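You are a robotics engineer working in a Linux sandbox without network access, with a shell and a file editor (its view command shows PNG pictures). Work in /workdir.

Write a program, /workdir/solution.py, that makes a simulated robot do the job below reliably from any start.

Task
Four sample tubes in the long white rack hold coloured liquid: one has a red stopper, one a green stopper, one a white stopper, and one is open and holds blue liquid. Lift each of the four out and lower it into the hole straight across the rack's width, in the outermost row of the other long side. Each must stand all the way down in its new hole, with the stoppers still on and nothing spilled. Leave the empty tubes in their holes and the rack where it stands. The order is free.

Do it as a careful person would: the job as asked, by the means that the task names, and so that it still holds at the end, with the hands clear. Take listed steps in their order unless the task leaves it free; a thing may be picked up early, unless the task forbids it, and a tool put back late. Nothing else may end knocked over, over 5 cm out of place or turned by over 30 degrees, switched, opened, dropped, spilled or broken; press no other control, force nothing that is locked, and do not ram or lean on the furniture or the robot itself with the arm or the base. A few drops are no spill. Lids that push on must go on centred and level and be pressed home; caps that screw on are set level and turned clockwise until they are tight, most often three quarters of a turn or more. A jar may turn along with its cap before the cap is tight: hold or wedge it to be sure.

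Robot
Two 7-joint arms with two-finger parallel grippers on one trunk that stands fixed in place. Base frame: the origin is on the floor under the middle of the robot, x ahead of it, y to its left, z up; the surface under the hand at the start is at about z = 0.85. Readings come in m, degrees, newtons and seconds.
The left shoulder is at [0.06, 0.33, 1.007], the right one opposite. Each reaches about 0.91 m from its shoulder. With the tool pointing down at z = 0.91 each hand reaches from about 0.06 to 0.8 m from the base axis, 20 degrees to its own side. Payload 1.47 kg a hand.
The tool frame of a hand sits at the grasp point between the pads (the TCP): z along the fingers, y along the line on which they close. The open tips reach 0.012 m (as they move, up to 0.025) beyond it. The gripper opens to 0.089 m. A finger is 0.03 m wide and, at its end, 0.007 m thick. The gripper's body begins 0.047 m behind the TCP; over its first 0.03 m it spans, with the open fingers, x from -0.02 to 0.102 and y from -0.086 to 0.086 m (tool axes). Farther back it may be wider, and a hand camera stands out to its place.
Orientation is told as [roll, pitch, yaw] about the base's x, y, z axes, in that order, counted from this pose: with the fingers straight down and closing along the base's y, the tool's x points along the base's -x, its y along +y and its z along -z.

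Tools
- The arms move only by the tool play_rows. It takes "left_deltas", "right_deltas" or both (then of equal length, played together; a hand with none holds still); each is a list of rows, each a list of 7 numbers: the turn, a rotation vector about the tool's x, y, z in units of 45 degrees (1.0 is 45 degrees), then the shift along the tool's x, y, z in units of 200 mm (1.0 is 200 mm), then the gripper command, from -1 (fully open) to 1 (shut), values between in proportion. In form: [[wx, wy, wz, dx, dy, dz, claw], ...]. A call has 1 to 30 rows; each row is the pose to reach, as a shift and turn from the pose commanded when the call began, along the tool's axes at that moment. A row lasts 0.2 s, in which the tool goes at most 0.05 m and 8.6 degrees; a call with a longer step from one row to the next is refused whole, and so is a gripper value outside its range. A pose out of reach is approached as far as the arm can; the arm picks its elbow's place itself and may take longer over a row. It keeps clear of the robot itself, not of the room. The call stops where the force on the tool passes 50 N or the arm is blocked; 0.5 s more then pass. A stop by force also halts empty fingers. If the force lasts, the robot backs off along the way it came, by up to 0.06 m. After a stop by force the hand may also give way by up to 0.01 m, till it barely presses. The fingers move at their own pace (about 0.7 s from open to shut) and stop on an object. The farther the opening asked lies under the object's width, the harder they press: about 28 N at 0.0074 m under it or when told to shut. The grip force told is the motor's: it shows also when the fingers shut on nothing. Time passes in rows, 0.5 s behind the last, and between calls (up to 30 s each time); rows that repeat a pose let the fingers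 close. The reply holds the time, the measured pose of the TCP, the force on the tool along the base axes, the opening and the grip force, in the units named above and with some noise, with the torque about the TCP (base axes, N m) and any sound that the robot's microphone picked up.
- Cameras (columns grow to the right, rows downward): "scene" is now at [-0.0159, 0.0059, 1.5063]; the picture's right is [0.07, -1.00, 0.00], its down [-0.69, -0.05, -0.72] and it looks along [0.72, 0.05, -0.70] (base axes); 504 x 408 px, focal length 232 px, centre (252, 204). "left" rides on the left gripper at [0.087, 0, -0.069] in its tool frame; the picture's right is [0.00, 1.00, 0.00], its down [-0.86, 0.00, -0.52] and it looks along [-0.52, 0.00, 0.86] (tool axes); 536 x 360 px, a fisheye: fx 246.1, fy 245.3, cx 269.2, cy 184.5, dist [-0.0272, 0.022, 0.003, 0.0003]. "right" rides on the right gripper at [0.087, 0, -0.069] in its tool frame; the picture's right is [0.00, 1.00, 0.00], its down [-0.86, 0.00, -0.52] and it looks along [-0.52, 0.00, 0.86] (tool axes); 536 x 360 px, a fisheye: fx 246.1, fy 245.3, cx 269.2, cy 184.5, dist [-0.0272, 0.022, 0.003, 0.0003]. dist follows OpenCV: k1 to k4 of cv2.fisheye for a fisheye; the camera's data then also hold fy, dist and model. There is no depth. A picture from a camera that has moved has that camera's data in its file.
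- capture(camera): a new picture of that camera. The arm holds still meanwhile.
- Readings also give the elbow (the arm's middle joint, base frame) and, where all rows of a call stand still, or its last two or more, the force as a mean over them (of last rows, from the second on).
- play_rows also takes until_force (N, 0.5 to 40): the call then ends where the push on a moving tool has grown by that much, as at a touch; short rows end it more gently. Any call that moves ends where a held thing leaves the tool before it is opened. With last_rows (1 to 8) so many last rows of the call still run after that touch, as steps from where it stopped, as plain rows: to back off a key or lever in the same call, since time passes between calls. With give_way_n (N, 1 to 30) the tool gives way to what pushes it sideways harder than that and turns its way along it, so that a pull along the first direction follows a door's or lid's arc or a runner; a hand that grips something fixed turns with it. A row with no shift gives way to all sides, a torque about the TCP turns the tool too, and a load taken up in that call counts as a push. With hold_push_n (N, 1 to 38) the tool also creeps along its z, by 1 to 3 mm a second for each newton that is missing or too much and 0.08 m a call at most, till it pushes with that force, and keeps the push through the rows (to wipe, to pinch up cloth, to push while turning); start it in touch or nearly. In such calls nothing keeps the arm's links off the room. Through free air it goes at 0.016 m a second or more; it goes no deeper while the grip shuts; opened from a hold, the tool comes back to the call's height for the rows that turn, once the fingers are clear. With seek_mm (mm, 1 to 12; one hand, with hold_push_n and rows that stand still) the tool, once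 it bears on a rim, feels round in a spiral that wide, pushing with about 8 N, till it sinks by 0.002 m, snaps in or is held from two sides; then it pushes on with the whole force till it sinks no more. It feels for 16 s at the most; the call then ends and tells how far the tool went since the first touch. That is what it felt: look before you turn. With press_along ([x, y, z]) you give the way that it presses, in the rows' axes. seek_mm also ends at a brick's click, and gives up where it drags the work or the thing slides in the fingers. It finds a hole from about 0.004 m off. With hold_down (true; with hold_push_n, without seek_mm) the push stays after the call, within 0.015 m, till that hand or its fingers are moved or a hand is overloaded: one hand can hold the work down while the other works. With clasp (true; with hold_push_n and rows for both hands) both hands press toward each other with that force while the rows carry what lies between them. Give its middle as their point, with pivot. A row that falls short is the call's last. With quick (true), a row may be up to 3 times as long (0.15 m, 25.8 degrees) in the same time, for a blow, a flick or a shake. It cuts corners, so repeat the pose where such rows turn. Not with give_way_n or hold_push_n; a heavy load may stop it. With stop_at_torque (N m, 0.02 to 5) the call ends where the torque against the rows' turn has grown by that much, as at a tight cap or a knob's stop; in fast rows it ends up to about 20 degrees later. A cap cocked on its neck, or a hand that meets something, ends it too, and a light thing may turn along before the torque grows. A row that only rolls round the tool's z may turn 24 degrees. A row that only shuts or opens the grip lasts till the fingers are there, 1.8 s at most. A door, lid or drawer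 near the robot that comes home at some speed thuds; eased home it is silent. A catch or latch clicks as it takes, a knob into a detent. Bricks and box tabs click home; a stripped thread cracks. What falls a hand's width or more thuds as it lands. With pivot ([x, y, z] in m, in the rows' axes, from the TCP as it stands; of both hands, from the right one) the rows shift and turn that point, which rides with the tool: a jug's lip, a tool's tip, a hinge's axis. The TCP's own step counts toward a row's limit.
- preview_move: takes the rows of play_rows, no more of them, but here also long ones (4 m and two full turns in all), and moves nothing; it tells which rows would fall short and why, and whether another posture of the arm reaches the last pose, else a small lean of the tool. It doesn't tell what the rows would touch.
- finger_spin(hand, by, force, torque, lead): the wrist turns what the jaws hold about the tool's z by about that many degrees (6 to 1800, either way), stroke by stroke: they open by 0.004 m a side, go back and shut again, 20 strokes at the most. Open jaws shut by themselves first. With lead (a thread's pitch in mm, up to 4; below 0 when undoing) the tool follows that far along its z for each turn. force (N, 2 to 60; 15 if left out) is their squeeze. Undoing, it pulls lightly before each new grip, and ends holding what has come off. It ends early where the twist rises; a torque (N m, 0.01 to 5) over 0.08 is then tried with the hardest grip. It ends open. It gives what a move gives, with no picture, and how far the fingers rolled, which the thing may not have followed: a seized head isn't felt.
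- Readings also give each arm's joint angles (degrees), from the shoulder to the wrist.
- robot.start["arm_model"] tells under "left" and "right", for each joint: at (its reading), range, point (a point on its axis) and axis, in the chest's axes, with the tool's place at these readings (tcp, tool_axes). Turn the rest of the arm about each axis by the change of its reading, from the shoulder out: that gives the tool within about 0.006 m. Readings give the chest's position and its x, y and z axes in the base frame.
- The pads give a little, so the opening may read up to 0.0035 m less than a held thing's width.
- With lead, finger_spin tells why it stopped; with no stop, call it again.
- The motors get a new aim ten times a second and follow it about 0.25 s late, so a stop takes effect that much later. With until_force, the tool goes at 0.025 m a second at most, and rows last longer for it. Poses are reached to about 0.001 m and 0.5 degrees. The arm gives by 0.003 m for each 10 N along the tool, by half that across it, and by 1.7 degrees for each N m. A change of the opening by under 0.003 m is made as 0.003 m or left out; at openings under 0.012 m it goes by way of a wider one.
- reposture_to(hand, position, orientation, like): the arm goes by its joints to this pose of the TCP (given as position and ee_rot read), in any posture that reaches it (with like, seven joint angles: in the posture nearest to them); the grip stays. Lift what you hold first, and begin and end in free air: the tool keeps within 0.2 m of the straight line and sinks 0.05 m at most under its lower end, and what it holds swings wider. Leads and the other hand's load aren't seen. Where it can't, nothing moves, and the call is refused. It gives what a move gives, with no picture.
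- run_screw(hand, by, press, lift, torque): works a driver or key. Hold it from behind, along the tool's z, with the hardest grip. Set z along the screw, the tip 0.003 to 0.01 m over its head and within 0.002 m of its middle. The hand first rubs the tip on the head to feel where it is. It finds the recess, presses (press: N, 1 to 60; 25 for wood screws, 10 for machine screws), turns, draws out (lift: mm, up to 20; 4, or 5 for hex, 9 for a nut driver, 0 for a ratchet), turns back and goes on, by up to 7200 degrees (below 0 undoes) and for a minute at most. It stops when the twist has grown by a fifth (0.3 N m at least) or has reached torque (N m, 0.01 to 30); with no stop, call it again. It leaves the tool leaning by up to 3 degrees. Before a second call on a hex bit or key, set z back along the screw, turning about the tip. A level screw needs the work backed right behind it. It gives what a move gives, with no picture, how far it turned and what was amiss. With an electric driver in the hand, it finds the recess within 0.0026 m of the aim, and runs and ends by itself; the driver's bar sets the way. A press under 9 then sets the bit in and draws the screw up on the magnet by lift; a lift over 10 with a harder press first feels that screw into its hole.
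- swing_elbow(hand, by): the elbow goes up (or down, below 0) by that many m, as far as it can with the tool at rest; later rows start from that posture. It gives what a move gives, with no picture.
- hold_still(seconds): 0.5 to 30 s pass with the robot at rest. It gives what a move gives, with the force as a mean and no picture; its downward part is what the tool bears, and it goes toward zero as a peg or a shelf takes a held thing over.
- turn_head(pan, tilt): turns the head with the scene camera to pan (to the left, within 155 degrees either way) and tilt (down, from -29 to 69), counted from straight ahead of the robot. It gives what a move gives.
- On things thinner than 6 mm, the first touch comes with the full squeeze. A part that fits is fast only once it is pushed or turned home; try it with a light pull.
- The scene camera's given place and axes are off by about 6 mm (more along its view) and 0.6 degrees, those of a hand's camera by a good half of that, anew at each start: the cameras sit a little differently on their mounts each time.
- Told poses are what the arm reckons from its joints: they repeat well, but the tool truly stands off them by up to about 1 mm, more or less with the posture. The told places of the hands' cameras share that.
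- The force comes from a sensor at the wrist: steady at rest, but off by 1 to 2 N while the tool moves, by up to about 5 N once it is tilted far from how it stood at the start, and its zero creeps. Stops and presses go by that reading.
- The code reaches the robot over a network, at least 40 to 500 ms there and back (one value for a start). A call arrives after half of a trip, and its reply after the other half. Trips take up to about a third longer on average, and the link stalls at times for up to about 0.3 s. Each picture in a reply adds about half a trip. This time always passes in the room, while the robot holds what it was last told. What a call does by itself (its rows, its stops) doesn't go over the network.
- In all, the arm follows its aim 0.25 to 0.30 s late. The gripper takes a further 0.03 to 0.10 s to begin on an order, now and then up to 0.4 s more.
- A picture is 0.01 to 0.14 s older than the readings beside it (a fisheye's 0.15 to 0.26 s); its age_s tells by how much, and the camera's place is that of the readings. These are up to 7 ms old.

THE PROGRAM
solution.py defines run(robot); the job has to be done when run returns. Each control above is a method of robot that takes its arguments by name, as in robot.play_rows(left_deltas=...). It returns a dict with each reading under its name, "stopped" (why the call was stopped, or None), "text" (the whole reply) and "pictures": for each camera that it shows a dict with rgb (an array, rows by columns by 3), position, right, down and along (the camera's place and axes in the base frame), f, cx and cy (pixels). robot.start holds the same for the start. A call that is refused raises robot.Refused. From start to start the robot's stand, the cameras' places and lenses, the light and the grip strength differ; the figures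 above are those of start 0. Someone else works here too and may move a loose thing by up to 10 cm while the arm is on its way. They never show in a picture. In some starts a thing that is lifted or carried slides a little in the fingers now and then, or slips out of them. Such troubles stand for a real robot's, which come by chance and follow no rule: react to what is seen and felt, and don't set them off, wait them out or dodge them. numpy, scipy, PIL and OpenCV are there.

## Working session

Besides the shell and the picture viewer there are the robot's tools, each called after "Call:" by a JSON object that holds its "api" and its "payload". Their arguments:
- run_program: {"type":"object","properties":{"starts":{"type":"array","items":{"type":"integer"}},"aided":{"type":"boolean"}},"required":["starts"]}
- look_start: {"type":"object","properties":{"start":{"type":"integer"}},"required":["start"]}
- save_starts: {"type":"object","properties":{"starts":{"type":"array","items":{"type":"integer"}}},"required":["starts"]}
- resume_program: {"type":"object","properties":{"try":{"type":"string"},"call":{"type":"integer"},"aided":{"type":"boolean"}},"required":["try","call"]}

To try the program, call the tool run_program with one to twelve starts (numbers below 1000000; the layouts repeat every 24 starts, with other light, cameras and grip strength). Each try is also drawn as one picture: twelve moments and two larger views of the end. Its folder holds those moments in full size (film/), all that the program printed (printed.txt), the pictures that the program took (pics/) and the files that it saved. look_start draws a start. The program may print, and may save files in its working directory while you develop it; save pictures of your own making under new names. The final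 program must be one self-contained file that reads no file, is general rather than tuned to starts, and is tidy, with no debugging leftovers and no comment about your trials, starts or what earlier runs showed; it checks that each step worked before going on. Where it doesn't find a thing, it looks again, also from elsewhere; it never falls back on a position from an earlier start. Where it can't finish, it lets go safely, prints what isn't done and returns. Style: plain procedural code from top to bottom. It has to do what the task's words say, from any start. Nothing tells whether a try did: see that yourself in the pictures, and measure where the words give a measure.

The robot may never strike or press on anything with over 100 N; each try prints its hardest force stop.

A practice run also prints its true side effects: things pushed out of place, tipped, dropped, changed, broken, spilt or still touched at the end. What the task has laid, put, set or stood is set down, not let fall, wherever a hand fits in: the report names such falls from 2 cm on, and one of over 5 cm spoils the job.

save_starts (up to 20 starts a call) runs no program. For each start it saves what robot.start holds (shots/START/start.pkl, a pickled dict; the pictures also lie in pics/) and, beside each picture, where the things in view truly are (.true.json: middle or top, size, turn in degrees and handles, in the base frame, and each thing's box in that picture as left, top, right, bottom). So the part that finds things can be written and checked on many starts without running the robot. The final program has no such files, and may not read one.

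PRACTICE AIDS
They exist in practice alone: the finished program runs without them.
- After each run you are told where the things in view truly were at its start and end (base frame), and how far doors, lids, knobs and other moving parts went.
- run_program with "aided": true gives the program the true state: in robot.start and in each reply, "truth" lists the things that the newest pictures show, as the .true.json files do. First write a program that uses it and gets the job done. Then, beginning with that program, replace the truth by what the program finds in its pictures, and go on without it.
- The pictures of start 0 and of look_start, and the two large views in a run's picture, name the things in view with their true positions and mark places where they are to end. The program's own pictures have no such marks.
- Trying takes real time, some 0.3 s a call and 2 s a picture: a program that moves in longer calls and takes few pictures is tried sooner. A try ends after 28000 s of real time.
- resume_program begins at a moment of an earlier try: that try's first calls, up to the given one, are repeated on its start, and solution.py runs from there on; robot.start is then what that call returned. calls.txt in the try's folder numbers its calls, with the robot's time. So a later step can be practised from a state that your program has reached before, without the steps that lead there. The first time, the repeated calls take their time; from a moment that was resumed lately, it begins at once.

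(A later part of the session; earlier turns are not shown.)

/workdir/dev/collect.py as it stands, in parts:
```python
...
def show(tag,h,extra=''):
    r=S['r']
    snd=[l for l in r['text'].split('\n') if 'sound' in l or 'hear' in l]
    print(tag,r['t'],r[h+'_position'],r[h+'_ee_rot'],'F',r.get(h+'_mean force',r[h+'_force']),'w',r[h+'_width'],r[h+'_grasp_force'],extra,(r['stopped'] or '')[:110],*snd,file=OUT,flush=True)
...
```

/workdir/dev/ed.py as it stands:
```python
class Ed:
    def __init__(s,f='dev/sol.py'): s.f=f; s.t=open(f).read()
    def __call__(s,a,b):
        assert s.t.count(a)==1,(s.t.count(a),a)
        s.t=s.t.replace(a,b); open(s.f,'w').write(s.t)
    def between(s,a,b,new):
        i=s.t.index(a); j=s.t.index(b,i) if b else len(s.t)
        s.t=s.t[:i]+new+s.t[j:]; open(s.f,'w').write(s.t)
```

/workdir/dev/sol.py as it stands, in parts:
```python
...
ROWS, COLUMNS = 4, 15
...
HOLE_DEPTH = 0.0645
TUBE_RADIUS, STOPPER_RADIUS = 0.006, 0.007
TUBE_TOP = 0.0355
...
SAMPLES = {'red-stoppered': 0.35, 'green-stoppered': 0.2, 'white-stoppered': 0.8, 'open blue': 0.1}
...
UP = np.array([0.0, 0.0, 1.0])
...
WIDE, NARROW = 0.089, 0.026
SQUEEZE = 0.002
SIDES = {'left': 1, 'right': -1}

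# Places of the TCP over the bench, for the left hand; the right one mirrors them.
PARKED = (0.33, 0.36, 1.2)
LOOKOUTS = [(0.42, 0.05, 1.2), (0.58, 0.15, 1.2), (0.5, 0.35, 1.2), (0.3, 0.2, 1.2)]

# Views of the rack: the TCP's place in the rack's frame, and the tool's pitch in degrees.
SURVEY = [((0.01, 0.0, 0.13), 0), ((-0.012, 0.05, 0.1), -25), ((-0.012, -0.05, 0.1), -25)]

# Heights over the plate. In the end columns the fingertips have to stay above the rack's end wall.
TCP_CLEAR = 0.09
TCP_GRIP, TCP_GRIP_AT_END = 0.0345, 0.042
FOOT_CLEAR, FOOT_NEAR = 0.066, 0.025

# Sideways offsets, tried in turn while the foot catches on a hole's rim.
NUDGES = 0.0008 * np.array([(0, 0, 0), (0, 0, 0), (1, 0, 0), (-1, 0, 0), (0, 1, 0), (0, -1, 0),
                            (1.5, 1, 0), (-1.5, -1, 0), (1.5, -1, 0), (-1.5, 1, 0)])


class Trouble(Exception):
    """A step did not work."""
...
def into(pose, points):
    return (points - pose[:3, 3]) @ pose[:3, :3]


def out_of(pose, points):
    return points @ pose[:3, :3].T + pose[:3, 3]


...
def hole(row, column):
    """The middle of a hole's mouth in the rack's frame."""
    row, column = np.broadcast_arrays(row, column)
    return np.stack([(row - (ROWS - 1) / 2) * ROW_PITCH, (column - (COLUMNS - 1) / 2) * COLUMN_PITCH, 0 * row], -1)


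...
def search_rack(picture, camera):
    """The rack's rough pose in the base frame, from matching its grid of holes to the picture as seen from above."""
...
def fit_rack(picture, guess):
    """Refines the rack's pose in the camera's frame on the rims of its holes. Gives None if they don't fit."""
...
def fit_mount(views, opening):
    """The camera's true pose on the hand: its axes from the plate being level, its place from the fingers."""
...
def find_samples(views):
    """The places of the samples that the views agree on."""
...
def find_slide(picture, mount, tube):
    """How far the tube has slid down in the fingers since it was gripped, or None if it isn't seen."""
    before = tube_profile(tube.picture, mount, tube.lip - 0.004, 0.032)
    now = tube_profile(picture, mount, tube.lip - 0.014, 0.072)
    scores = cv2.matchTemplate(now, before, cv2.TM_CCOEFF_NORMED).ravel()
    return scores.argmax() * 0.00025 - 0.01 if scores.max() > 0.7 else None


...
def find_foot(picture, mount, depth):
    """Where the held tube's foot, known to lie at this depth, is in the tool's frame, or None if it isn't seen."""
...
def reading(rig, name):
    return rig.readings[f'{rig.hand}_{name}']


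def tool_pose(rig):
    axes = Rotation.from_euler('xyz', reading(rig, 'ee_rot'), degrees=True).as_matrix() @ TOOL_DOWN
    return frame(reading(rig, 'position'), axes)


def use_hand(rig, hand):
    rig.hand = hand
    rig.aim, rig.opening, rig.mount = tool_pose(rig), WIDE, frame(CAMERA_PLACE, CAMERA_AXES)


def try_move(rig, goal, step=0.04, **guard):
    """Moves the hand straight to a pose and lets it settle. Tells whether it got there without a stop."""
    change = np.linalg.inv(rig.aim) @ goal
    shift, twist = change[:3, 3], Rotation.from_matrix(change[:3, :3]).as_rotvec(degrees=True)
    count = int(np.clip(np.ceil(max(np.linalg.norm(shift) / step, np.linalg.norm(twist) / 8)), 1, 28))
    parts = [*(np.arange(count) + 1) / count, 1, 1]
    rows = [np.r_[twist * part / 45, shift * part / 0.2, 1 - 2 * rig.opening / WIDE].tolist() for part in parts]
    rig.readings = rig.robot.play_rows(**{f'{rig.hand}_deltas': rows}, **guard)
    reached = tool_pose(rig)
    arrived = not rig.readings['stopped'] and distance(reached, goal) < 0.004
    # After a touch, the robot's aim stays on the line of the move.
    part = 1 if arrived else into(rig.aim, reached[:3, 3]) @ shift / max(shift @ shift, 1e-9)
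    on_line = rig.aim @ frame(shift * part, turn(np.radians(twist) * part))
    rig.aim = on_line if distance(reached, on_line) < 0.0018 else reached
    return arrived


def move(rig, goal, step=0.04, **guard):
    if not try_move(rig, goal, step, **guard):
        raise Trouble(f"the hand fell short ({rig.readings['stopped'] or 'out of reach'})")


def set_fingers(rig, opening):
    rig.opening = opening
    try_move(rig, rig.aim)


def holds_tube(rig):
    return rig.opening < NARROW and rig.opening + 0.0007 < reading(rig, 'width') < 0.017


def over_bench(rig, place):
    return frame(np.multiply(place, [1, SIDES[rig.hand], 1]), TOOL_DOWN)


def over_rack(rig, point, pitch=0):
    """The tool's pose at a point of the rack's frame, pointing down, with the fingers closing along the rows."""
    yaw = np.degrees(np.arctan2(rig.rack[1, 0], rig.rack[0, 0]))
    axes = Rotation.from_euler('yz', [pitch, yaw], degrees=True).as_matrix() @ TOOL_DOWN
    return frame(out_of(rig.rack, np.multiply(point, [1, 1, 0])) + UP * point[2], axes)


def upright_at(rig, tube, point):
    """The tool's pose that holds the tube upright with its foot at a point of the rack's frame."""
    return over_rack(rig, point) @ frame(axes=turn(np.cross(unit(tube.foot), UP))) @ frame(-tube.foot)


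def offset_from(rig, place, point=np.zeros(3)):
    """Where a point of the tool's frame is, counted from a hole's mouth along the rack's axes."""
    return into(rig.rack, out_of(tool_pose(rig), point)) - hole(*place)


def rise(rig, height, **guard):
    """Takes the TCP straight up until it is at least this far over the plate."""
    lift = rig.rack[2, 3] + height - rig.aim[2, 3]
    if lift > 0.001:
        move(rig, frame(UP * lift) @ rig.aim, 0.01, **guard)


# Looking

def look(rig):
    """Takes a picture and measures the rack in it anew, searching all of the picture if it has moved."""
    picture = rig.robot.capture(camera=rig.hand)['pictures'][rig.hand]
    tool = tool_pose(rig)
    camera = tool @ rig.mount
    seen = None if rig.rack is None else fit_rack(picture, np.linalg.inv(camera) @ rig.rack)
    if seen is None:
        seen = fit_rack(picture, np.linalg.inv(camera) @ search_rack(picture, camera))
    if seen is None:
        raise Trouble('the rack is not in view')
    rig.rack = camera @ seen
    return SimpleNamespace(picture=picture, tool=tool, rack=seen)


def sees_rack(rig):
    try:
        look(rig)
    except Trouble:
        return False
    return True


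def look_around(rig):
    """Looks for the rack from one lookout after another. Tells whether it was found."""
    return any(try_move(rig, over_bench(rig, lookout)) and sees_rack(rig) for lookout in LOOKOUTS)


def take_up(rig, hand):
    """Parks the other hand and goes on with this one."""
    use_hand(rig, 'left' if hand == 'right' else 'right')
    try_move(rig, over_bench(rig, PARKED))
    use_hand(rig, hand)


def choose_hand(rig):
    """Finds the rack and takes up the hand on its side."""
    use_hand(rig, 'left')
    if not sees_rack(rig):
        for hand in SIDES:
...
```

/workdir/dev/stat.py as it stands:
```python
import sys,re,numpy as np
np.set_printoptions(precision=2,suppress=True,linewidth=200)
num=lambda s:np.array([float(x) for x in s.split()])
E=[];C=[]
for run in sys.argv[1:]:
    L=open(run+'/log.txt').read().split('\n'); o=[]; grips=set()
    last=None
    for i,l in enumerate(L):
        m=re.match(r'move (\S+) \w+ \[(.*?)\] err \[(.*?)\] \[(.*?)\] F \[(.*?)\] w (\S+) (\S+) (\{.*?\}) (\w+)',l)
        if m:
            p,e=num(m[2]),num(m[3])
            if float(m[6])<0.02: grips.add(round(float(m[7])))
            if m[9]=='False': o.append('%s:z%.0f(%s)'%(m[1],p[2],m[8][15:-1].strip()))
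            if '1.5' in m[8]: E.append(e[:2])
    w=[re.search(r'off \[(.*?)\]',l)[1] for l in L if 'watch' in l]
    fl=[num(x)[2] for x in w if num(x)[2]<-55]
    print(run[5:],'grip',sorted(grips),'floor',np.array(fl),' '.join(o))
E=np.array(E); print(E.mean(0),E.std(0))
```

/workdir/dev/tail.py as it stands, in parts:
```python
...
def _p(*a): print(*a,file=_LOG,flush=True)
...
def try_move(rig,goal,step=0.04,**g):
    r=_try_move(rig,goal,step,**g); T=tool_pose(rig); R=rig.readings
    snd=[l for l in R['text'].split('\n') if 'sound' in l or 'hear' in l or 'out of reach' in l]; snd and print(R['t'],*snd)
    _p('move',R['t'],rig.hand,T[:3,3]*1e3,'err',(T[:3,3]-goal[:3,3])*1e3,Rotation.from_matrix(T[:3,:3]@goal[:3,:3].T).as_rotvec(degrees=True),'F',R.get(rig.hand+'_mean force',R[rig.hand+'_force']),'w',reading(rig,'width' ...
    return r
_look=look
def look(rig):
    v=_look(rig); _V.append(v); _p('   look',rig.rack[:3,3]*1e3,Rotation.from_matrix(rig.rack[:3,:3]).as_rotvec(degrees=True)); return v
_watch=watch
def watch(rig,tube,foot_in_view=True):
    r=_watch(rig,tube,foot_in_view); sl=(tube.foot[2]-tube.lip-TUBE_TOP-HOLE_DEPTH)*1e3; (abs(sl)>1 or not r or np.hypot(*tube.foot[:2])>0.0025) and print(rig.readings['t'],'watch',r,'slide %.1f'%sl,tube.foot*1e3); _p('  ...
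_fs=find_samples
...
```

Call:
{"api": "run_program", "payload": {"starts": [2], "aided": true}}

```text
start 2: the program ran to its end; ended at 91 s after 47 calls; force stops 0; side effects: none; picture: runs/013_start2/film.png
truly, at the start (base frame, m): sample tube middle [0.496, -0.107, 0.937], turned -90.0 degrees; white rack front row hole 15 top [0.432, -0.107, 0.887], turned -90.0 degrees; sample tube middle [0.496, -0.061, 0.937], turned -90.0 degrees; white rack front row hole 12 top [0.432, -0.061, 0.887], turned -90.0 degrees; sample tube middle [0.496, -0.015, 0.937], turned -90.0 degrees; white rack front row hole 9 top [0.431, -0.016, 0.887], turned -90.0 degrees; sample tube middle [0.496, 0.031, 0.937], turned -90.0 degrees; white rack front row hole 6 top [0.431, 0.03, 0.887], turned -90.0 degrees; tube stopper middle [0.496, 0.031, 0.989], turned -90.0 degrees; glass test tube middle [0.432, 0.106, 0.937], turned -90.0 degrees; glass test tube middle [0.432, 0.091, 0.937], turned -90.0 degrees; glass test tube middle [0.432, 0.076, 0.937], turned -90.0 degrees; glass test tube middle [0.453, 0.106, 0.937], turned -90.0 degrees; tube stopper middle [0.496, -0.014, 0.989], turned -90.0 degrees; glass test tube middle [0.475, 0.106, 0.937], turned -90.0 degrees; glass test tube middle [0.497, 0.106, 0.937], turned -90.0 degrees
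truly, at the end (base frame, m): sample tube middle [0.496, -0.107, 0.937], turned -90.0 degrees; white rack front row hole 15 top [0.432, -0.107, 0.887], turned -90.0 degrees; sample tube middle [0.496, -0.061, 0.937], turned -90.0 degrees; white rack front row hole 12 top [0.432, -0.061, 0.887], turned -90.0 degrees; sample tube middle [0.496, -0.015, 0.937], turned -90.0 degrees; white rack front row hole 9 top [0.431, -0.016, 0.887], turned -90.0 degrees; sample tube middle [0.496, 0.031, 0.937], turned -90.0 degrees; white rack front row hole 6 top [0.431, 0.03, 0.887], turned -90.0 degrees; blank tube middle [0.472, 0.426, 0.905], turned -90.0 degrees; glass test tube middle [0.473, 0.451, 0.905], turned -90.0 degrees; glass test tube middle [0.499, 0.424, 0.905], turned -90.0 degrees; glass test tube middle [0.473, 0.477, 0.905], turned -90.0 degrees; glass test tube middle [0.499, 0.451, 0.905], turned -90.0 degrees; glass test tube middle [0.497, 0.477, 0.905], turned -90.0 degrees; glass test tube middle [0.499, 0.503, 0.905], turned -90.0 degrees; controller power switch middle [0.487, -0.544, 0.913], turned to -9.0 degrees (shut -9.0, open 9.0)
truly, parts that move: controller power switch turns from -9 (shut) to 9 (open) degrees: -9 at the start, -9 to -9 on the way, -9 at the end
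xes', 'head pan, tilt', 'truth', 'pictures']
reposture [ -14.   39.   93.   68.  -41.  109. -116.] [ 0.25 -0.32  1.24] 11.0
  view [ -22.   42.   94.   83.  -42.   98. -114.] [ 0.26 -0.35  1.23] 12.4
  view [-28.  34. 100. 105. -59.  78. -98.] [ 0.22 -0.36  1.25] 14.3
  view [ -54.   43.  119.  120.  -62.   80. -101.] [ 0.2  -0.45  1.24] 15.9
  3 0 0.17 [ -40.   43.  105.   85.  -43.  104. -122.] [ 0.24 -0.41  1.23] 19.6
  0 0 0.17 [ -51.   44.  117.   98.  -40.  103. -116.] [ 0.21 -0.45  1.23] 21.5
  view [ -22.   42.   94.   83.  -42.   98. -114.] [ 0.26 -0.35  1.23] 25.2
  view [-29.  34. 100. 106. -58.  78. -98.] [ 0.22 -0.36  1.25] 27.0
  view [ -54.   43.  119.  120.  -62.   80. -101.] [ 0.2  -0.45  1.24] 28.6
  3 3 0.17 [ -30.   42.   99.   80.  -43.  103. -120.] [ 0.25 -0.38  1.23] 32.3
  0 3 0.17 [ -42.   41.  111.   93.  -38.  101. -114.] [ 0.23 -0.41  1.24] 34.2
  view [ -22.   41.   93.   83.  -42.   97. -114.] [ 0.26 -0.35  1.23] 37.7
  view [-29.  33. 100. 106. -58.  77. -99.] [ 0.22 -0.36  1.26] 39.5
  view [ -55.   43.  119.  120.  -62.   80. -101.] [ 0.2  -0.45  1.24] 41.2
  3 6 0.17 [ -18.   40.   90.   72.  -41.  103. -119.] [ 0.26 -0.34  1.23] 44.9
  0 6 0.17 [ -30.   38.  102.   87.  -37.  100. -112.] [ 0.23 -0.37  1.25] 46.7
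  view [ -22.   40.   92.   83.  -40.   97. -115.] [ 0.25 -0.35  1.23] 50.0
  view [-29.  32.  99. 106. -56.  76. -99.] [ 0.21 -0.36  1.26] 51.9
  view [ -56.   42.  119.  120.  -60.   79. -102.] [ 0.2  -0.45  1.24] 53.5
  3 9 0.17 [  -4.   41.   81.   63.  -42.  105. -118.] [ 0.26 -0.29  1.22] 57.4
  0 9 0.17 [ -17.   36.   92.   79.  -37.  100. -111.] [ 0.24 -0.33  1.25] 59.2
  view [ -22.   40.   92.   83.  -40.   96. -115.] [ 0.25 -0.35  1.23] 62.5
  view [ -30.   31.   99.  106.  -56.   75. -100.] [ 0.21 -0.36  1.26] 64.4
  view [ -56.   41.  119.  120.  -60.   78. -102.] [ 0.2  -0.45  1.24] 66.0
  3 9 0.17 [  -4.   40.   80.   63.  -41.  105. -119.] [ 0.26 -0.29  1.22] 69.9
  0 9 0.17 [ -17.   35.   92.   79.  -36.  100. -112.] [ 0.24 -0.33  1.25] 71.8
  view [ -22.   39.   91.   83.  -39.   96. -116.] [ 0.25 -0.35  1.24] 75.1
  view [ -30.   29.   98.  106.  -54.   74. -100.] [ 0.2  -0.35  1.27] 76.9
  view [ -57.   40.  120.  121.  -59.   77. -102.] [ 0.19 -0.45  1.25] 78.5
  3 14 0.17 [  29.   49.   64.   29.  -49.  114. -123.] [ 0.25 -0.17  1.18] 83.2
  0 14 0.17 [   9.   40.   78.   61.  -41.  105. -110.] [ 0.25 -0.25  1.22] 85.1
park [ -82.   65.  149.  102.  -39.  132. -125.] [ 0.12 -0.57  1.17] 90.6
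```

```bash
cd /workdir && python3 - <<'E'
import sys; sys.path.insert(0,'dev')
from ed import Ed
e=Ed()
e('''SIDES = {'left': 1, 'right': -1}
''','''SIDES = {'left': 1, 'right': -1}

# Joint angles with the elbow out, in which an arm covers the middle of the bench far from its limits.
POSTURE = [-25, 50, 90, 90, -50, 100, -110]
''')
e('''def use_hand(rig, hand):''','''def use_hand(rig, hand):''')
e('''    reached = tool_pose(rig)
    arrived''','''    rig.stopper_off |= 'heard: pop' in rig.readings['text']
    reached = tool_pose(rig)
    arrived''')
e.between("# Looking\n",None,'''# Looking

def look(rig):
    """Takes a picture and measures the rack in it, searching all of it if need be. Gives None if no rack is seen."""
    picture = rig.robot.capture(camera=rig.hand)['pictures'][rig.hand]
    tool = tool_pose(rig)
    camera = tool @ rig.mount
    seen = None if rig.rack is None else fit_rack(picture, np.linalg.inv(camera) @ rig.rack)
    if seen is None:
        seen = fit_rack(picture, np.linalg.inv(camera) @ search_rack(picture, camera))
    if seen is None:
        return None
    rig.rack = camera @ seen
    return SimpleNamespace(picture=picture, tool=tool, rack=seen)


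def look_around(rig):
    """Looks for the rack from one lookout after another. Tells whether it was found."""
    return any(try_move(rig, over_bench(rig, lookout)) and look(rig) for lookout in LOOKOUTS)


def take_up(rig, hand):
    """Parks the other hand and brings this one over the bench in its working posture."""
    use_hand(rig, 'left' if hand == 'right' else 'right')
    try_move(rig, over_bench(rig, PARKED))
    use_hand(rig, hand)
    move(rig, over_bench(rig, LOOKOUTS[0]))
    try:
        rig.readings = rig.robot.reposture_to(hand=hand, position=rig.aim[:3, 3].tolist(), orientation=[0, 0, 0],
                                              like=POSTURE)
    except rig.robot.Refused as refusal:
        print(f'The {hand} arm keeps its posture: {refusal}')


def choose_hand(rig):
    """Finds the rack and takes up the hand on its side."""
    use_hand(rig, 'left')
    if not look(rig):
        for hand in SIDES:
            take_up(rig, hand)
            if look_around(rig):
                break
        else:
            raise Trouble('the rack was not found')
    take_up(rig, 'left' if rig.rack[1, 3] > 0.02 else 'right')


def survey(rig):
    """Views the rack from three sides to calibrate the camera and find the samples; again from elsewhere if need be."""
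    places = {}
    rig.opening = WIDE
    for shift in SURVEY_SHIFTS:
        views = [try_move(rig, over_rack(rig, np.add(point, shift), pitch)) and look(rig) for point, pitch in SURVEY]
        if not all(views):
            look_around(rig)
            continue
        mount = fit_mount(views, reading(rig, 'width'))
        if mount is not None:
            rig.mount, rig.rack = mount, views[-1].tool @ mount @ views[-1].rack
            places = find_samples(views)
        if len(places) == len(SAMPLES):
            break
    return places


# Handling a tube

def grip(rig, name, place):
    """Grips the top of the tube that stands at a place, and notes how it sits in the hand."""
    grip_height = TCP_GRIP_AT_END if place[1] in (0, COLUMNS - 1) else TCP_GRIP
    rig.opening, rig.stopper_off = NARROW, False
    for _ in range(4):
        rise(rig, TCP_CLEAR)
        move(rig, over_rack(rig, hole(*place) + UP * TCP_CLEAR))
        if not look(rig) or np.hypot(*offset_from(rig, place)[:2]) > 0.003:
            continue
        try_move(rig, over_rack(rig, hole(*place) + UP * grip_height), 0.005, until_force=4)
        if look(rig) and all(abs(offset_from(rig, place) - UP * grip_height) < [0.002, 0.001, 0.0015]):
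            break
    else:
        raise Trouble('the fingers could not be centred on the tube')
    set_fingers(rig, 2 * (STOPPER_RADIUS if 'stopper' in name else TUBE_RADIUS) - SQUEEZE)
    view = look(rig)
    if not view or not holds_tube(rig):
        raise Trouble('the grip did not take')
    height = offset_from(rig, place)[2]
    return SimpleNamespace(source=place, picture=view.picture, lip=height - TUBE_TOP, foot=UP * (height + HOLE_DEPTH))


def check_hold(rig):
    if not holds_tube(rig):
        raise Trouble('the tube has left the fingers')
    if rig.stopper_off:
        raise Trouble('the stopper has come off')


def lift(rig, tube, height):
    """Draws the held tube straight up until its foot is at least this far over the plate."""
    rise(rig, height + tube.foot[2], until_force=4)
    check_hold(rig)


def against_plate(rig, foot):
    """Whether the camera sees the foot against the white plate. Against anything darker its glass tip doesn't show."""
    eye, foot = into(rig.rack, out_of(tool_pose(rig), np.array([rig.mount[:3, 3], foot])))
    behind = eye + (foot - eye) * eye[2] / (eye[2] - foot[2])
    return foot[2] > 0.015 and all(abs(behind[:2]) < hole(ROWS - 1, COLUMNS - 1)[:2] + 0.005)


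def watch(rig, tube):
    """Measures the rack and the held tube anew. Tells whether both were seen."""
    check_hold(rig)
    view = look(rig)
    slide = view and find_slide(view.picture, rig.mount, tube)
    if slide is None:
        return False
    tube.foot[2] = tube.lip + TUBE_TOP + HOLE_DEPTH + slide
    foot = find_foot(view.picture, rig.mount, tube.foot[2]) if against_plate(rig, tube.foot) else tube.foot
    if foot is not None:
        tube.foot = foot
    return foot is not None


def line_up(rig, tube, place, height):
    """Brings the foot to a height over a hole. Only the tube's own hole is approached without seeing it."""
    for _ in range(4):
        move(rig, upright_at(rig, tube, hole(*place) + UP * height), 0.01)
        seen = watch(rig, tube) or place == tube.source
        miss = np.linalg.norm(offset_from(rig, place, tube.foot) - UP * height)
        if seen and miss < 0.001 + 0.04 * height:
            return
        if miss > 0.008:
            lift(rig, tube, FOOT_CLEAR)
            move(rig, upright_at(rig, tube, hole(*place) + UP * FOOT_CLEAR), 0.01)
    raise Trouble('the tube could not be lined up with the hole')


def stand(rig, tube, place):
    """Lifts the held tube clear of the others, carries it over a hole and lowers it to the hole's floor."""
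    lift(rig, tube, FOOT_CLEAR)
    line_up(rig, tube, place, FOOT_CLEAR)
    for nudge in NUDGES:
        line_up(rig, tube, place, FOOT_NEAR)
        mouth = hole(*place) + nudge
        touched = not all(try_move(rig, upright_at(rig, tube, mouth + UP * height), step, until_force=force)
                          for height, step, force in DESCENT)
        seen = watch(rig, tube)
        if (touched or seen) and abs(offset_from(rig, place, tube.foot)[2] + HOLE_DEPTH) < 0.003:
            return
        lift(rig, tube, FOOT_NEAR)
    raise Trouble('the tube does not go down the hole')


def press_stopper_on(rig, tube):
    """Presses the held stopper back into its tube, which has dropped down the hole under the hand."""
    place = min(np.ndindex(ROWS, COLUMNS), key=lambda place: np.hypot(*offset_from(rig, place)[:2]))
    seated = tube.lip + TUBE_TOP
    rise(rig, seated + 0.015)
    set_fingers(rig, 0)
    move(rig, over_rack(rig, hole(*place) + UP * (seated + 0.015)), 0.005)
    if not try_move(rig, over_rack(rig, hole(*place) + UP * seated), 0.001, until_force=3):
        try_move(rig, rig.aim, hold_push_n=25, seek_mm=3)
    view = look(rig)
    slide = view and find_slide(view.picture, rig.mount, tube)
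    rig.stopper_off = slide is None or slide > 0.002


def let_go(rig):
    """Takes the load off the tube, opens the fingers and draws them straight up."""
    rig.opening = NARROW
    try_move(rig, rig.aim)
    rise(rig, TCP_CLEAR)


def across(place):
    return ROWS - 1 - place[0], place[1]


def transfer(rig, name, source):
    """Moves a tube across the rack. If that fails, it is stood back in its own hole, or else in one between the two."""
    try:
        tube = grip(rig, name, source)
    except Trouble as trouble:
        print(f'The {name} tube: {trouble}.')
        return let_go(rig)
    for place in (across(source), source, *[(row, source[1]) for row in range(1, ROWS - 1)]):
        try:
            stand(rig, tube, place)
            break
        except Trouble as trouble:
            print(f'The {name} tube at hole {place}: {trouble}.')
            if rig.stopper_off or not holds_tube(rig):
                break
    else:
        raise Trouble(f'no hole takes the {name} tube, which stays in the hand')
    if rig.stopper_off and holds_tube(rig):
        press_stopper_on(rig, tube)
    let_go(rig)


def run(robot):
    rig = SimpleNamespace(robot=robot, readings=robot.start, rack=None, stopper_off=False)
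    sources, places = {}, {}
    try:
        choose_hand(rig)
        sources = places = survey(rig)
        for name in ATTEMPTS * list(SAMPLES):
            if name in places and places[name] == sources.setdefault(name, places[name]):
                transfer(rig, name, places[name])
                places = survey(rig)
        try_move(rig, over_bench(rig, PARKED))
    except (Trouble, robot.Refused) as trouble:
        print(f'Stopped: {trouble}.')
    undone = [name for name in SAMPLES if name not in sources or places.get(name) != across(sources[name])]
    print(f"Not done: the {', '.join(undone)} tube." if undone else 'All four tubes stand in their new holes.')
''')
e('''((-0.012, -0.05, 0.1), -25)]
''','''((-0.012, -0.05, 0.1), -25)]
SURVEY_SHIFTS = [(0, 0, 0), (-0.015, 0.02, 0), (-0.03, -0.02, 0.01)]
''')
e('''# Sideways offsets,''','''# The way down a hole: the foot's height, the length of a row, and the force that counts as a touch.
DESCENT = [(0.003, 0.003, 2), (-0.022, 0.001, 1.5), (-0.046, 0.001, 1.5), (-HOLE_DEPTH - 0.004, 0.001, 1.5)]

# Sideways offsets,''')
e('''(1.5, -1, 0), (-1.5, 1, 0)])
''','''(1.5, -1, 0), (-1.5, 1, 0)])
ATTEMPTS = 3
''')
t=open('dev/tail.py').read()
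t=t.replace("v=_look(rig); _V.append(v); _p(","v=_look(rig)\n    if v is None: print(rig.readings['t'],'no rack'); _p('   nolook'); return v\n    _V.append(v); _p(")
t=t.replace("def watch(rig,tube,foot_in_view=True):\n    r=_watch(rig,tube,foot_in_view)","def watch(rig,tube):\n    r=_watch(rig,tube)")
t=t.replace("'sound' in l or 'hear' in l","'sound' in l or 'heard' in l")
open('dev/tail.py','w').write(t)
E
cat > dev/exp3.py <<'E'

_stand=stand
OFFS={9:(4.5,0),6:(0,4.5),3:(-3.2,-3.2)}
def stand(rig,tube,place):
    d=OFFS.pop(place[1],None)
    if d is not None:
        lift(rig,tube,FOOT_CLEAR); line_up(rig,tube,place,FOOT_CLEAR); line_up(rig,tube,place,FOOT_NEAR)
        m=hole(*place)
        for h,s,f in DESCENT[:2]: try_move(rig,upright_at(rig,tube,m+UP*h),s,until_force=f)
        try_move(rig,upright_at(rig,tube,m-UP*0.03),0.002,until_force=2)
        for k in (1,2,3):
            try_move(rig,upright_at(rig,tube,m-UP*0.03+np.r_[d,0]*k/1e3),0.001)
            print('shove',k,rig.readings.get('heard'),rig.stopper_off,offset_from(rig,place,tube.foot)*1e3)
            if rig.stopper_off: break
        check_hold(rig)
        move(rig,upright_at(rig,tube,m-UP*0.03),0.002)
    _stand(rig,tube,place)
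_pso=press_stopper_on
def press_stopper_on(rig,tube):
    _tm=globals()['try_move']
    def tm(*a,**k):
        r=_tm(*a,**k); print('  p',k,r,tool_pose(rig)[:3,3]*1e3,reading(rig,'force'),reading(rig,'width'),[l[:300] for l in rig.readings['text'].split('\n') if 'heard' in l or 'seek' in l or 'sank' in l or 'touch' in l or 'stopped' in l]); return r
    globals()['try_move']=tm
    try: _pso(rig,tube)
    finally: globals()['try_move']=_tm
    print('pressed; still off:',rig.stopper_off,find_slide(_V[-1].picture,rig.mount,tube),'seated z',(rig.rack[2,3]+tube.lip+TUBE_TOP)*1e3)
E
cat dev/sol.py dev/tail.py dev/exp3.py > solution.py; python3 -c "
import ast;ast.parse(open('solution.py').read())"; python3 dev/stat.py runs/011_* runs/012_* | cut -c1-200
```

```text
011_start101 grip [3, 4, 5, 6] floor [-64.49 -64.83 -64.76 -64.69] 46.6:z1054(1.5) 68.3:z995(1.5) 115.4:z987(1.5) 162.7:z986(1.5) 209.8:z987(1.5)
011_start102 grip [3, 4, 6] floor [-64.62 -64.69 -64.64 -64.57] 56.8:z994(1.5) 91.3:z1047(1.5) 113.6:z988(1.5) 162.1:z987(1.5) 210.8:z986(1.5)
011_start103 grip [3, 4, 5, 7, 8] floor [-64.65 -64.73 -64.66 -64.61] 78.9:z994(1.5) 134.7:z986(1.5) 190.6:z986(1.5) 245.2:z1046(1.5) 269.4:z987(1.5) 293.5:z1155()
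011_start104 grip [2, 3, 4, 5, 6] floor [-64.63 -64.71 -64.7  -64.56] 63.3:z995(1.5) 115.1:z987(1.5) 166.2:z987(1.5) 217.0:z987(1.5)
011_start105 grip [3, 4, 5, 6, 7] floor [-64.48 -64.72 -64.62 -64.68] 55.1:z996(1.5) 103.6:z988(1.5) 151.5:z987(1.5) 199.2:z987(1.5)
011_start106 grip [2, 3, 4, 6, 7] floor [-64.48 -65.   -64.7  -64.63] 60.9:z1025(1.5) 84.4:z994(1.5) 134.5:z987(1.5) 184.1:z987(1.5) 233.8:z986(1.5)
011_start107 grip [2, 3, 4, 6, 7] floor [-64.66 -64.79 -64.63 -64.65] 60.8:z1020(1.5) 84.9:z995(1.5) 137.4:z987(1.5) 189.1:z987(1.5) 241.8:z988(1.5)
011_start108 grip [3, 4, 5, 6, 10, 11, 12] floor [-64.6  -64.68 -64.65 -64.59] 58.0:z995(1.5) 109.6:z987(1.5) 160.0:z987(1.5) 210.6:z987(1.5)
012_start109 grip [3, 4, 5, 6, 7] floor [-64.85 -64.65 -64.72 -64.67] 56.0:z994(1.5) 111.3:z987(1.5) 167.1:z987(1.5) 223.0:z986(1.5)
012_start110 grip [3, 4, 5, 6] floor [-64.46 -64.7  -64.72 -64.65] 53.2:z995(1.5) 90.7:z1047(1.5) 114.7:z988(1.5) 167.0:z987(1.5) 192.8:z1113(4) 228.3:z987(1.5)
012_start111 grip [3, 4, 7, 8] floor [-64.41 -64.69 -64.67 -64.66] 51.9:z995(1.5) 102.6:z987(1.5) 153.0:z987(1.5) 203.8:z986(1.5)
012_start112 grip [3, 4, 10, 11] floor [-64.53 -64.62 -64.65 -64.56] 53.0:z995(1.5) 104.7:z987(1.5) 156.2:z987(1.5) 207.3:z987(1.5)
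[ 0.03 -0.07] [0.43 0.33]
```

Call:
{"api": "run_program", "payload": {"starts": [0], "aided": true}}

```text
start 0: the program ran to its end; ended at 218 s after 94 calls; force stops 0; side effects: sample/cap was pushed out of place; sample/cap came off; sample is still touched; sample/cap is still touched; picture: runs/014_start0/film.png
truly, at the start (base frame, m): sample tube middle [0.496, -0.057, 0.937], turned -90.0 degrees; white rack front row hole 15 top [0.432, -0.057, 0.887], turned -90.0 degrees; sample tube middle [0.496, -0.011, 0.937], turned -90.0 degrees; white rack front row hole 12 top [0.432, -0.011, 0.887], turned -90.0 degrees; sample tube middle [0.496, 0.035, 0.937], turned -90.0 degrees; white rack front row hole 9 top [0.431, 0.034, 0.887], turned -90.0 degrees; sample tube middle [0.496, 0.081, 0.937], turned -90.0 degrees; white rack front row hole 6 top [0.431, 0.08, 0.887], turned -90.0 degrees; tube stopper middle [0.496, 0.081, 0.989], turned -90.0 degrees; glass test tube middle [0.432, 0.156, 0.937], turned -90.0 degrees; glass test tube middle [0.453, 0.156, 0.937], turned -90.0 degrees; glass test tube middle [0.432, 0.141, 0.937], turned -90.0 degrees; glass test tube middle [0.475, 0.156, 0.937], turned -90.0 degrees; glass test tube middle [0.432, 0.126, 0.937], turned -90.0 degrees; glass test tube middle [0.497, 0.156, 0.937], turned -90.0 degrees; glass test tube middle [0.497, 0.141, 0.937], turned -90.0 degrees
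truly, at the end (base frame, m): sample tube middle [0.496, -0.059, 0.937], turned -90.0 degrees; white rack front row hole 15 top [0.431, -0.059, 0.887], turned -90.0 degrees; sample tube middle [0.432, -0.013, 0.937], turned -91.0 degrees; white rack front row hole 12 top [0.431, -0.013, 0.887], turned -90.0 degrees; sample tube middle [0.43, 0.032, 0.937], turned -101.0 degrees; white rack front row hole 9 top [0.431, 0.032, 0.887], turned -90.0 degrees; sample tube middle [0.43, 0.078, 0.937], turned -90.0 degrees; white rack front row hole 6 top [0.431, 0.078, 0.887], turned -90.0 degrees; tube stopper middle [0.428, -0.016, 1.015], turned -90.0 degrees; tube stopper middle [0.429, 0.032, 0.989], turned -90.0 degrees; tube stopper middle [0.429, 0.079, 0.989], turned -90.0 degrees; white test tube rack middle [0.463, 0.057, 0.908], turned -90.0 degrees; glass test tube middle [0.43, 0.123, 0.937], turned -90.0 degrees; glass test tube middle [0.43, 0.138, 0.937], turned -90.0 degrees; glass test tube middle [0.494, 0.124, 0.937], turned -90.0 degrees; glass test tube middle [0.494, 0.138, 0.937], turned -90.0 degrees
shove 1 None False [  3.76  -0.2  -29.43]
shove 2 None False [  8.96   0.17 -29.53]
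shove 3 None False [ 13.03  -0.45 -29.83]
71.4 watch True slide -10.0 [ 1.02  0.47 89.15]
75.5 watch True slide -10.0 [ 0.94  0.43 89.15]
78.8 watch True slide -10.0 [ 0.94  0.5  89.15]
100.2 watch True slide -10.0 [ 0.94  0.5  89.15]
150.4 heard: pop
shove 1 pop True [ -0.6    3.51 -30.36]
The green-stoppered tube at hole (0, 6): the stopper has come off.
  p {} True [ 431.    37.8 1021.5] [0.3, -1.5, 0.4] 0.0136 []
  p {} True [ 431.3   33.9 1002.1] [-0.1, -0.3, 0.2] 0.0136 []
  p {'until_force': 3} False [431.3  33.7 994.9] [0.0, -0.1, 0.8] 0.0136 ["stopped in row 11 (left hand): the force on the tool changed by as much as was asked; the commanded pose now lies on the row's line, as far along as the tool got"]
164.0 heard: snap
  p {'hold_push_n': 25, 'seek_mm': 3} False [430.5  31.4 987.3] [-0.2, 1.1, 1.7] 0.0136 ['the left tool went since the first touch: [-0.0017, -0.0023, -0.0076]', 'heard: snap', 'stopped in row 3 (left hand): it sank and bears again, or is held from two sides; the commanded pose is now the measured one']
pressed; still off: False 0.0 seated z 987.5304705084726
213.5 heard: pop
shove 1 pop True [ -3.22  -4.01 -30.93]
The white-stoppered tube at hole (0, 3): the stopper has come off.
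  p {} True [ 427.3  -16.9 1020.6] [-0.4, -0.2, 0.1] 0.0136 []
  p {} False [ 429.2  -16.  1012. ] [-4.9, 1.0, 18.7] 0.0136 []
Stopped: the hand fell short (out of reach).
Not done: the white-stoppered, open blue tube.
```

```bash
cd /workdir && awk '/^move 4[0-9]\./,/^move 10[3-9]/' runs/014_start0/log.txt | sed -E 's/J \[.*//; s/; the commanded.*//' | cut -c1-200 | grep -v look | head -30; python3 - <<'E'
import sys; sys.path.insert(0,'dev')
from ed import Ed
e=Ed()
e.between("def press_stopper_on(rig, tube):","def let_go(rig):",'''def press_stopper_on(rig, tube):
    """Presses the held stopper back into its tube, which has dropped into the hole under the hand."""
    place = min(np.ndindex(ROWS, COLUMNS), key=lambda place: np.hypot(*offset_from(rig, place)[:2]))
    above, seated = offset_from(rig, place)[2] + 0.012, tube.lip + TUBE_TOP
    light_grip = rig.opening
    set_fingers(rig, 0)
    rise(rig, above)
    move(rig, over_rack(rig, hole(*place) + UP * above))
    if not try_move(rig, over_rack(rig, hole(*place) + UP * seated), 0.002, until_force=3):
        try_move(rig, rig.aim, hold_push_n=25, seek_mm=3)
    set_fingers(rig, light_grip)
    view = look(rig)
    slide = view and find_slide(view.picture, rig.mount, tube)
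    rig.stopper_off = slide is None or TUBE_TOP + slide > TUBE_TOP + tube.slide + 0.002


''')
e("slide is None or TUBE_TOP + slide > TUBE_TOP + tube.slide + 0.002","slide is None or tube.lip + TUBE_TOP + HOLE_DEPTH + slide > tube.foot[2] + 0.002")
e.between("    for place in (across(source), source,","def run(robot):",'''    for place in (across(source), across(source), source, *[(row, source[1]) for row in range(1, ROWS - 1)]):
        try:
            stand(rig, tube, place)
        except Trouble as trouble:
            print(f'The {name} tube at hole {place}: {trouble}.')
            if rig.stopper_off and holds_tube(rig):
                press_stopper_on(rig, tube)
            if holds_tube(rig) and not rig.stopper_off:
                continue
        return let_go(rig)
    raise Trouble(f'no hole takes the {name} tube, which stays in the hand')


''')
e("rig.stopper_off |= 'heard: pop' in rig.readings['text']","rig.stopper_off |= 'pop' in str(rig.readings.get('heard'))")
E
sed -i 's/^OFFS=.*/OFFS={9:(0,-4.5),6:(0,4.5),3:(-3.2,-3.2)}/' dev/exp3.py; cat dev/sol.py dev/tail.py dev/exp3.py > solution.py
```

```text
move 43.1 left [ 431.7   79.8 1076.5] err [0.23 0.18 0.12] [-0.12 -0.05 -0.1 ] F [0.05, -0.25, 0.07] w 0.0136 3.4 {} True  
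   watch True foot [-0.47  0.52 99.15] slide 0.00 off [ 0.15 -0.16 24.87]
move 47.0 left [ 431.    79.6 1054.5] err [-0.68 -0.25 -0.13] [-0.1   0.03 -0.19] F [-0.12, -0.07, 0.18] w 0.0136 4.0 {'until_force': 2} True  
move 49.8 left [ 431.2   79.4 1046.9] err [-0.48 -0.45 17.27] [-0.1   0.03 -0.19] F [0.0, -0.2, 0.6] w 0.0136 4.0 {'until_force': 1.5} False stopped in row 10 (left hand): FORCE
move 51.0 left [ 431.2   79.2 1046.8] err [-0.48 -0.65 25.17] [-0.1  -0.07 -0.19] F [0.1, 0.0, 0.6] w 0.0136 3.8 {'until_force': 2} False stopped in row 2 (left hand): FORCE
move 57.5 left [ 435.5   79.9 1022.2] err [-0.68  0.03  0.57] [-0.1   0.03 -0.19] F [-0.22, -0.23, 0.3] w 0.0136 3.9 {} True  
move 59.8 left [ 440.7   80.3 1022.1] err [0.02 0.41 0.47] [-0.1   0.03 -0.19] F [-0.26, -0.23, 0.15] w 0.0136 4.0 {} True  
move 62.1 left [ 444.6   79.7 1021.8] err [-0.58 -0.22  0.17] [-0.1  -0.07 -0.19] F [-0.69, -0.18, 0.0] w 0.0136 3.6 {} True  
move 64.8 left [ 431.4   79.3 1021.6] err [-0.28 -0.55 -0.03] [-0.1  -0.07 -0.19] F [0.01, -0.29, 0.21] w 0.0136 3.5 {} True  
move 69.9 left [ 431.2   80.1 1117.8] err [-0.48  0.25  0.23] [-0.1  -0.07 -0.19] F [-0.02, -0.04, 0.01] w 0.0136 3.5 {'until_force': 4} True  
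move 71.4 left [ 431.2   80.2 1117.7] err [-0.48  0.35  0.07] [-0.1  -0.07 -0.19] F [0.05, -0.18, -0.05] w 0.0136 3.4 {} True  
   watch True foot [ 1.02  0.47 89.15] slide -10.00 off [-1.37  0.09 76.2 ]
move 74.0 left [ 430.6   80.  1107.4] err [-0.82 -0.06 -0.12] [-0.    0.25 -0.16] F [0.09, -0.2, 0.18] w 0.0136 3.3 {} True  
move 75.5 left [ 430.6   80.  1107.4] err [-0.82 -0.06 -0.12] [-0.    0.25 -0.16] F [-0.03, -0.15, 0.2] w 0.0136 3.1 {} True  
   watch True foot [ 0.94  0.43 89.15] slide -10.00 off [-1.13  0.32 65.66]
move 78.8 left [ 430.6   79.6 1067. ] err [-0.59 -0.21  0.26] [-0.02  0.21 -0.17] F [0.02, -0.42, 0.0] w 0.0136 3.9 {} True  
   watch True foot [ 0.94  0.5  89.15] slide -10.00 off [-1.19 -0.27 25.18]
move 82.8 left [ 430.8   79.4 1045.2] err [-0.63 -0.56  0.38] [ 0.02  0.21 -0.18] F [0.23, -0.38, 0.21] w 0.0136 3.6 {'until_force': 2} True  
move 89.1 left [ 431.4   79.6 1020.5] err [-0.03 -0.36  0.68] [ 0.02  0.21 -0.18] F [0.07, -0.32, 0.21] w 0.0136 3.7 {'until_force': 1.5} True  
move 95.4 left [431.3  80.  995.7] err [-0.13  0.04 -0.12] [ 0.02  0.21 -0.18] F [-0.02, -0.45, 0.34] w 0.0136 3.5 {'until_force': 1.5} True  
move 100.2 left [430.8  79.6 978.5] err [-0.63 -0.36  5.18] [ 0.02  0.21 -0.18] F [0.1, -0.2, 0.7] w 0.0136 3.4 {'until_force': 1.5} False stopped in row 20 (left hand): FORCE
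   watch True foot [ 0.94  0.5  89.15] slide -10.00 off [ -1.02  -0.41 -63.57]
move 102.6 left [430.9  79.6 978.5] err [-0.53 -0.36  0.  ] [ 0.02  0.21 -0.18] F [0.08, -0.39, 0.49] w 0.0261 0.2 {} True  
move 105.3 left [ 430.7   79.8 1042.5] err [-0.73 -0.16 -0.36] [ 0.02  0.21 -0.18] F [0.03, -0.41, 0.33] w 0.0261 0.0 {} True  
```

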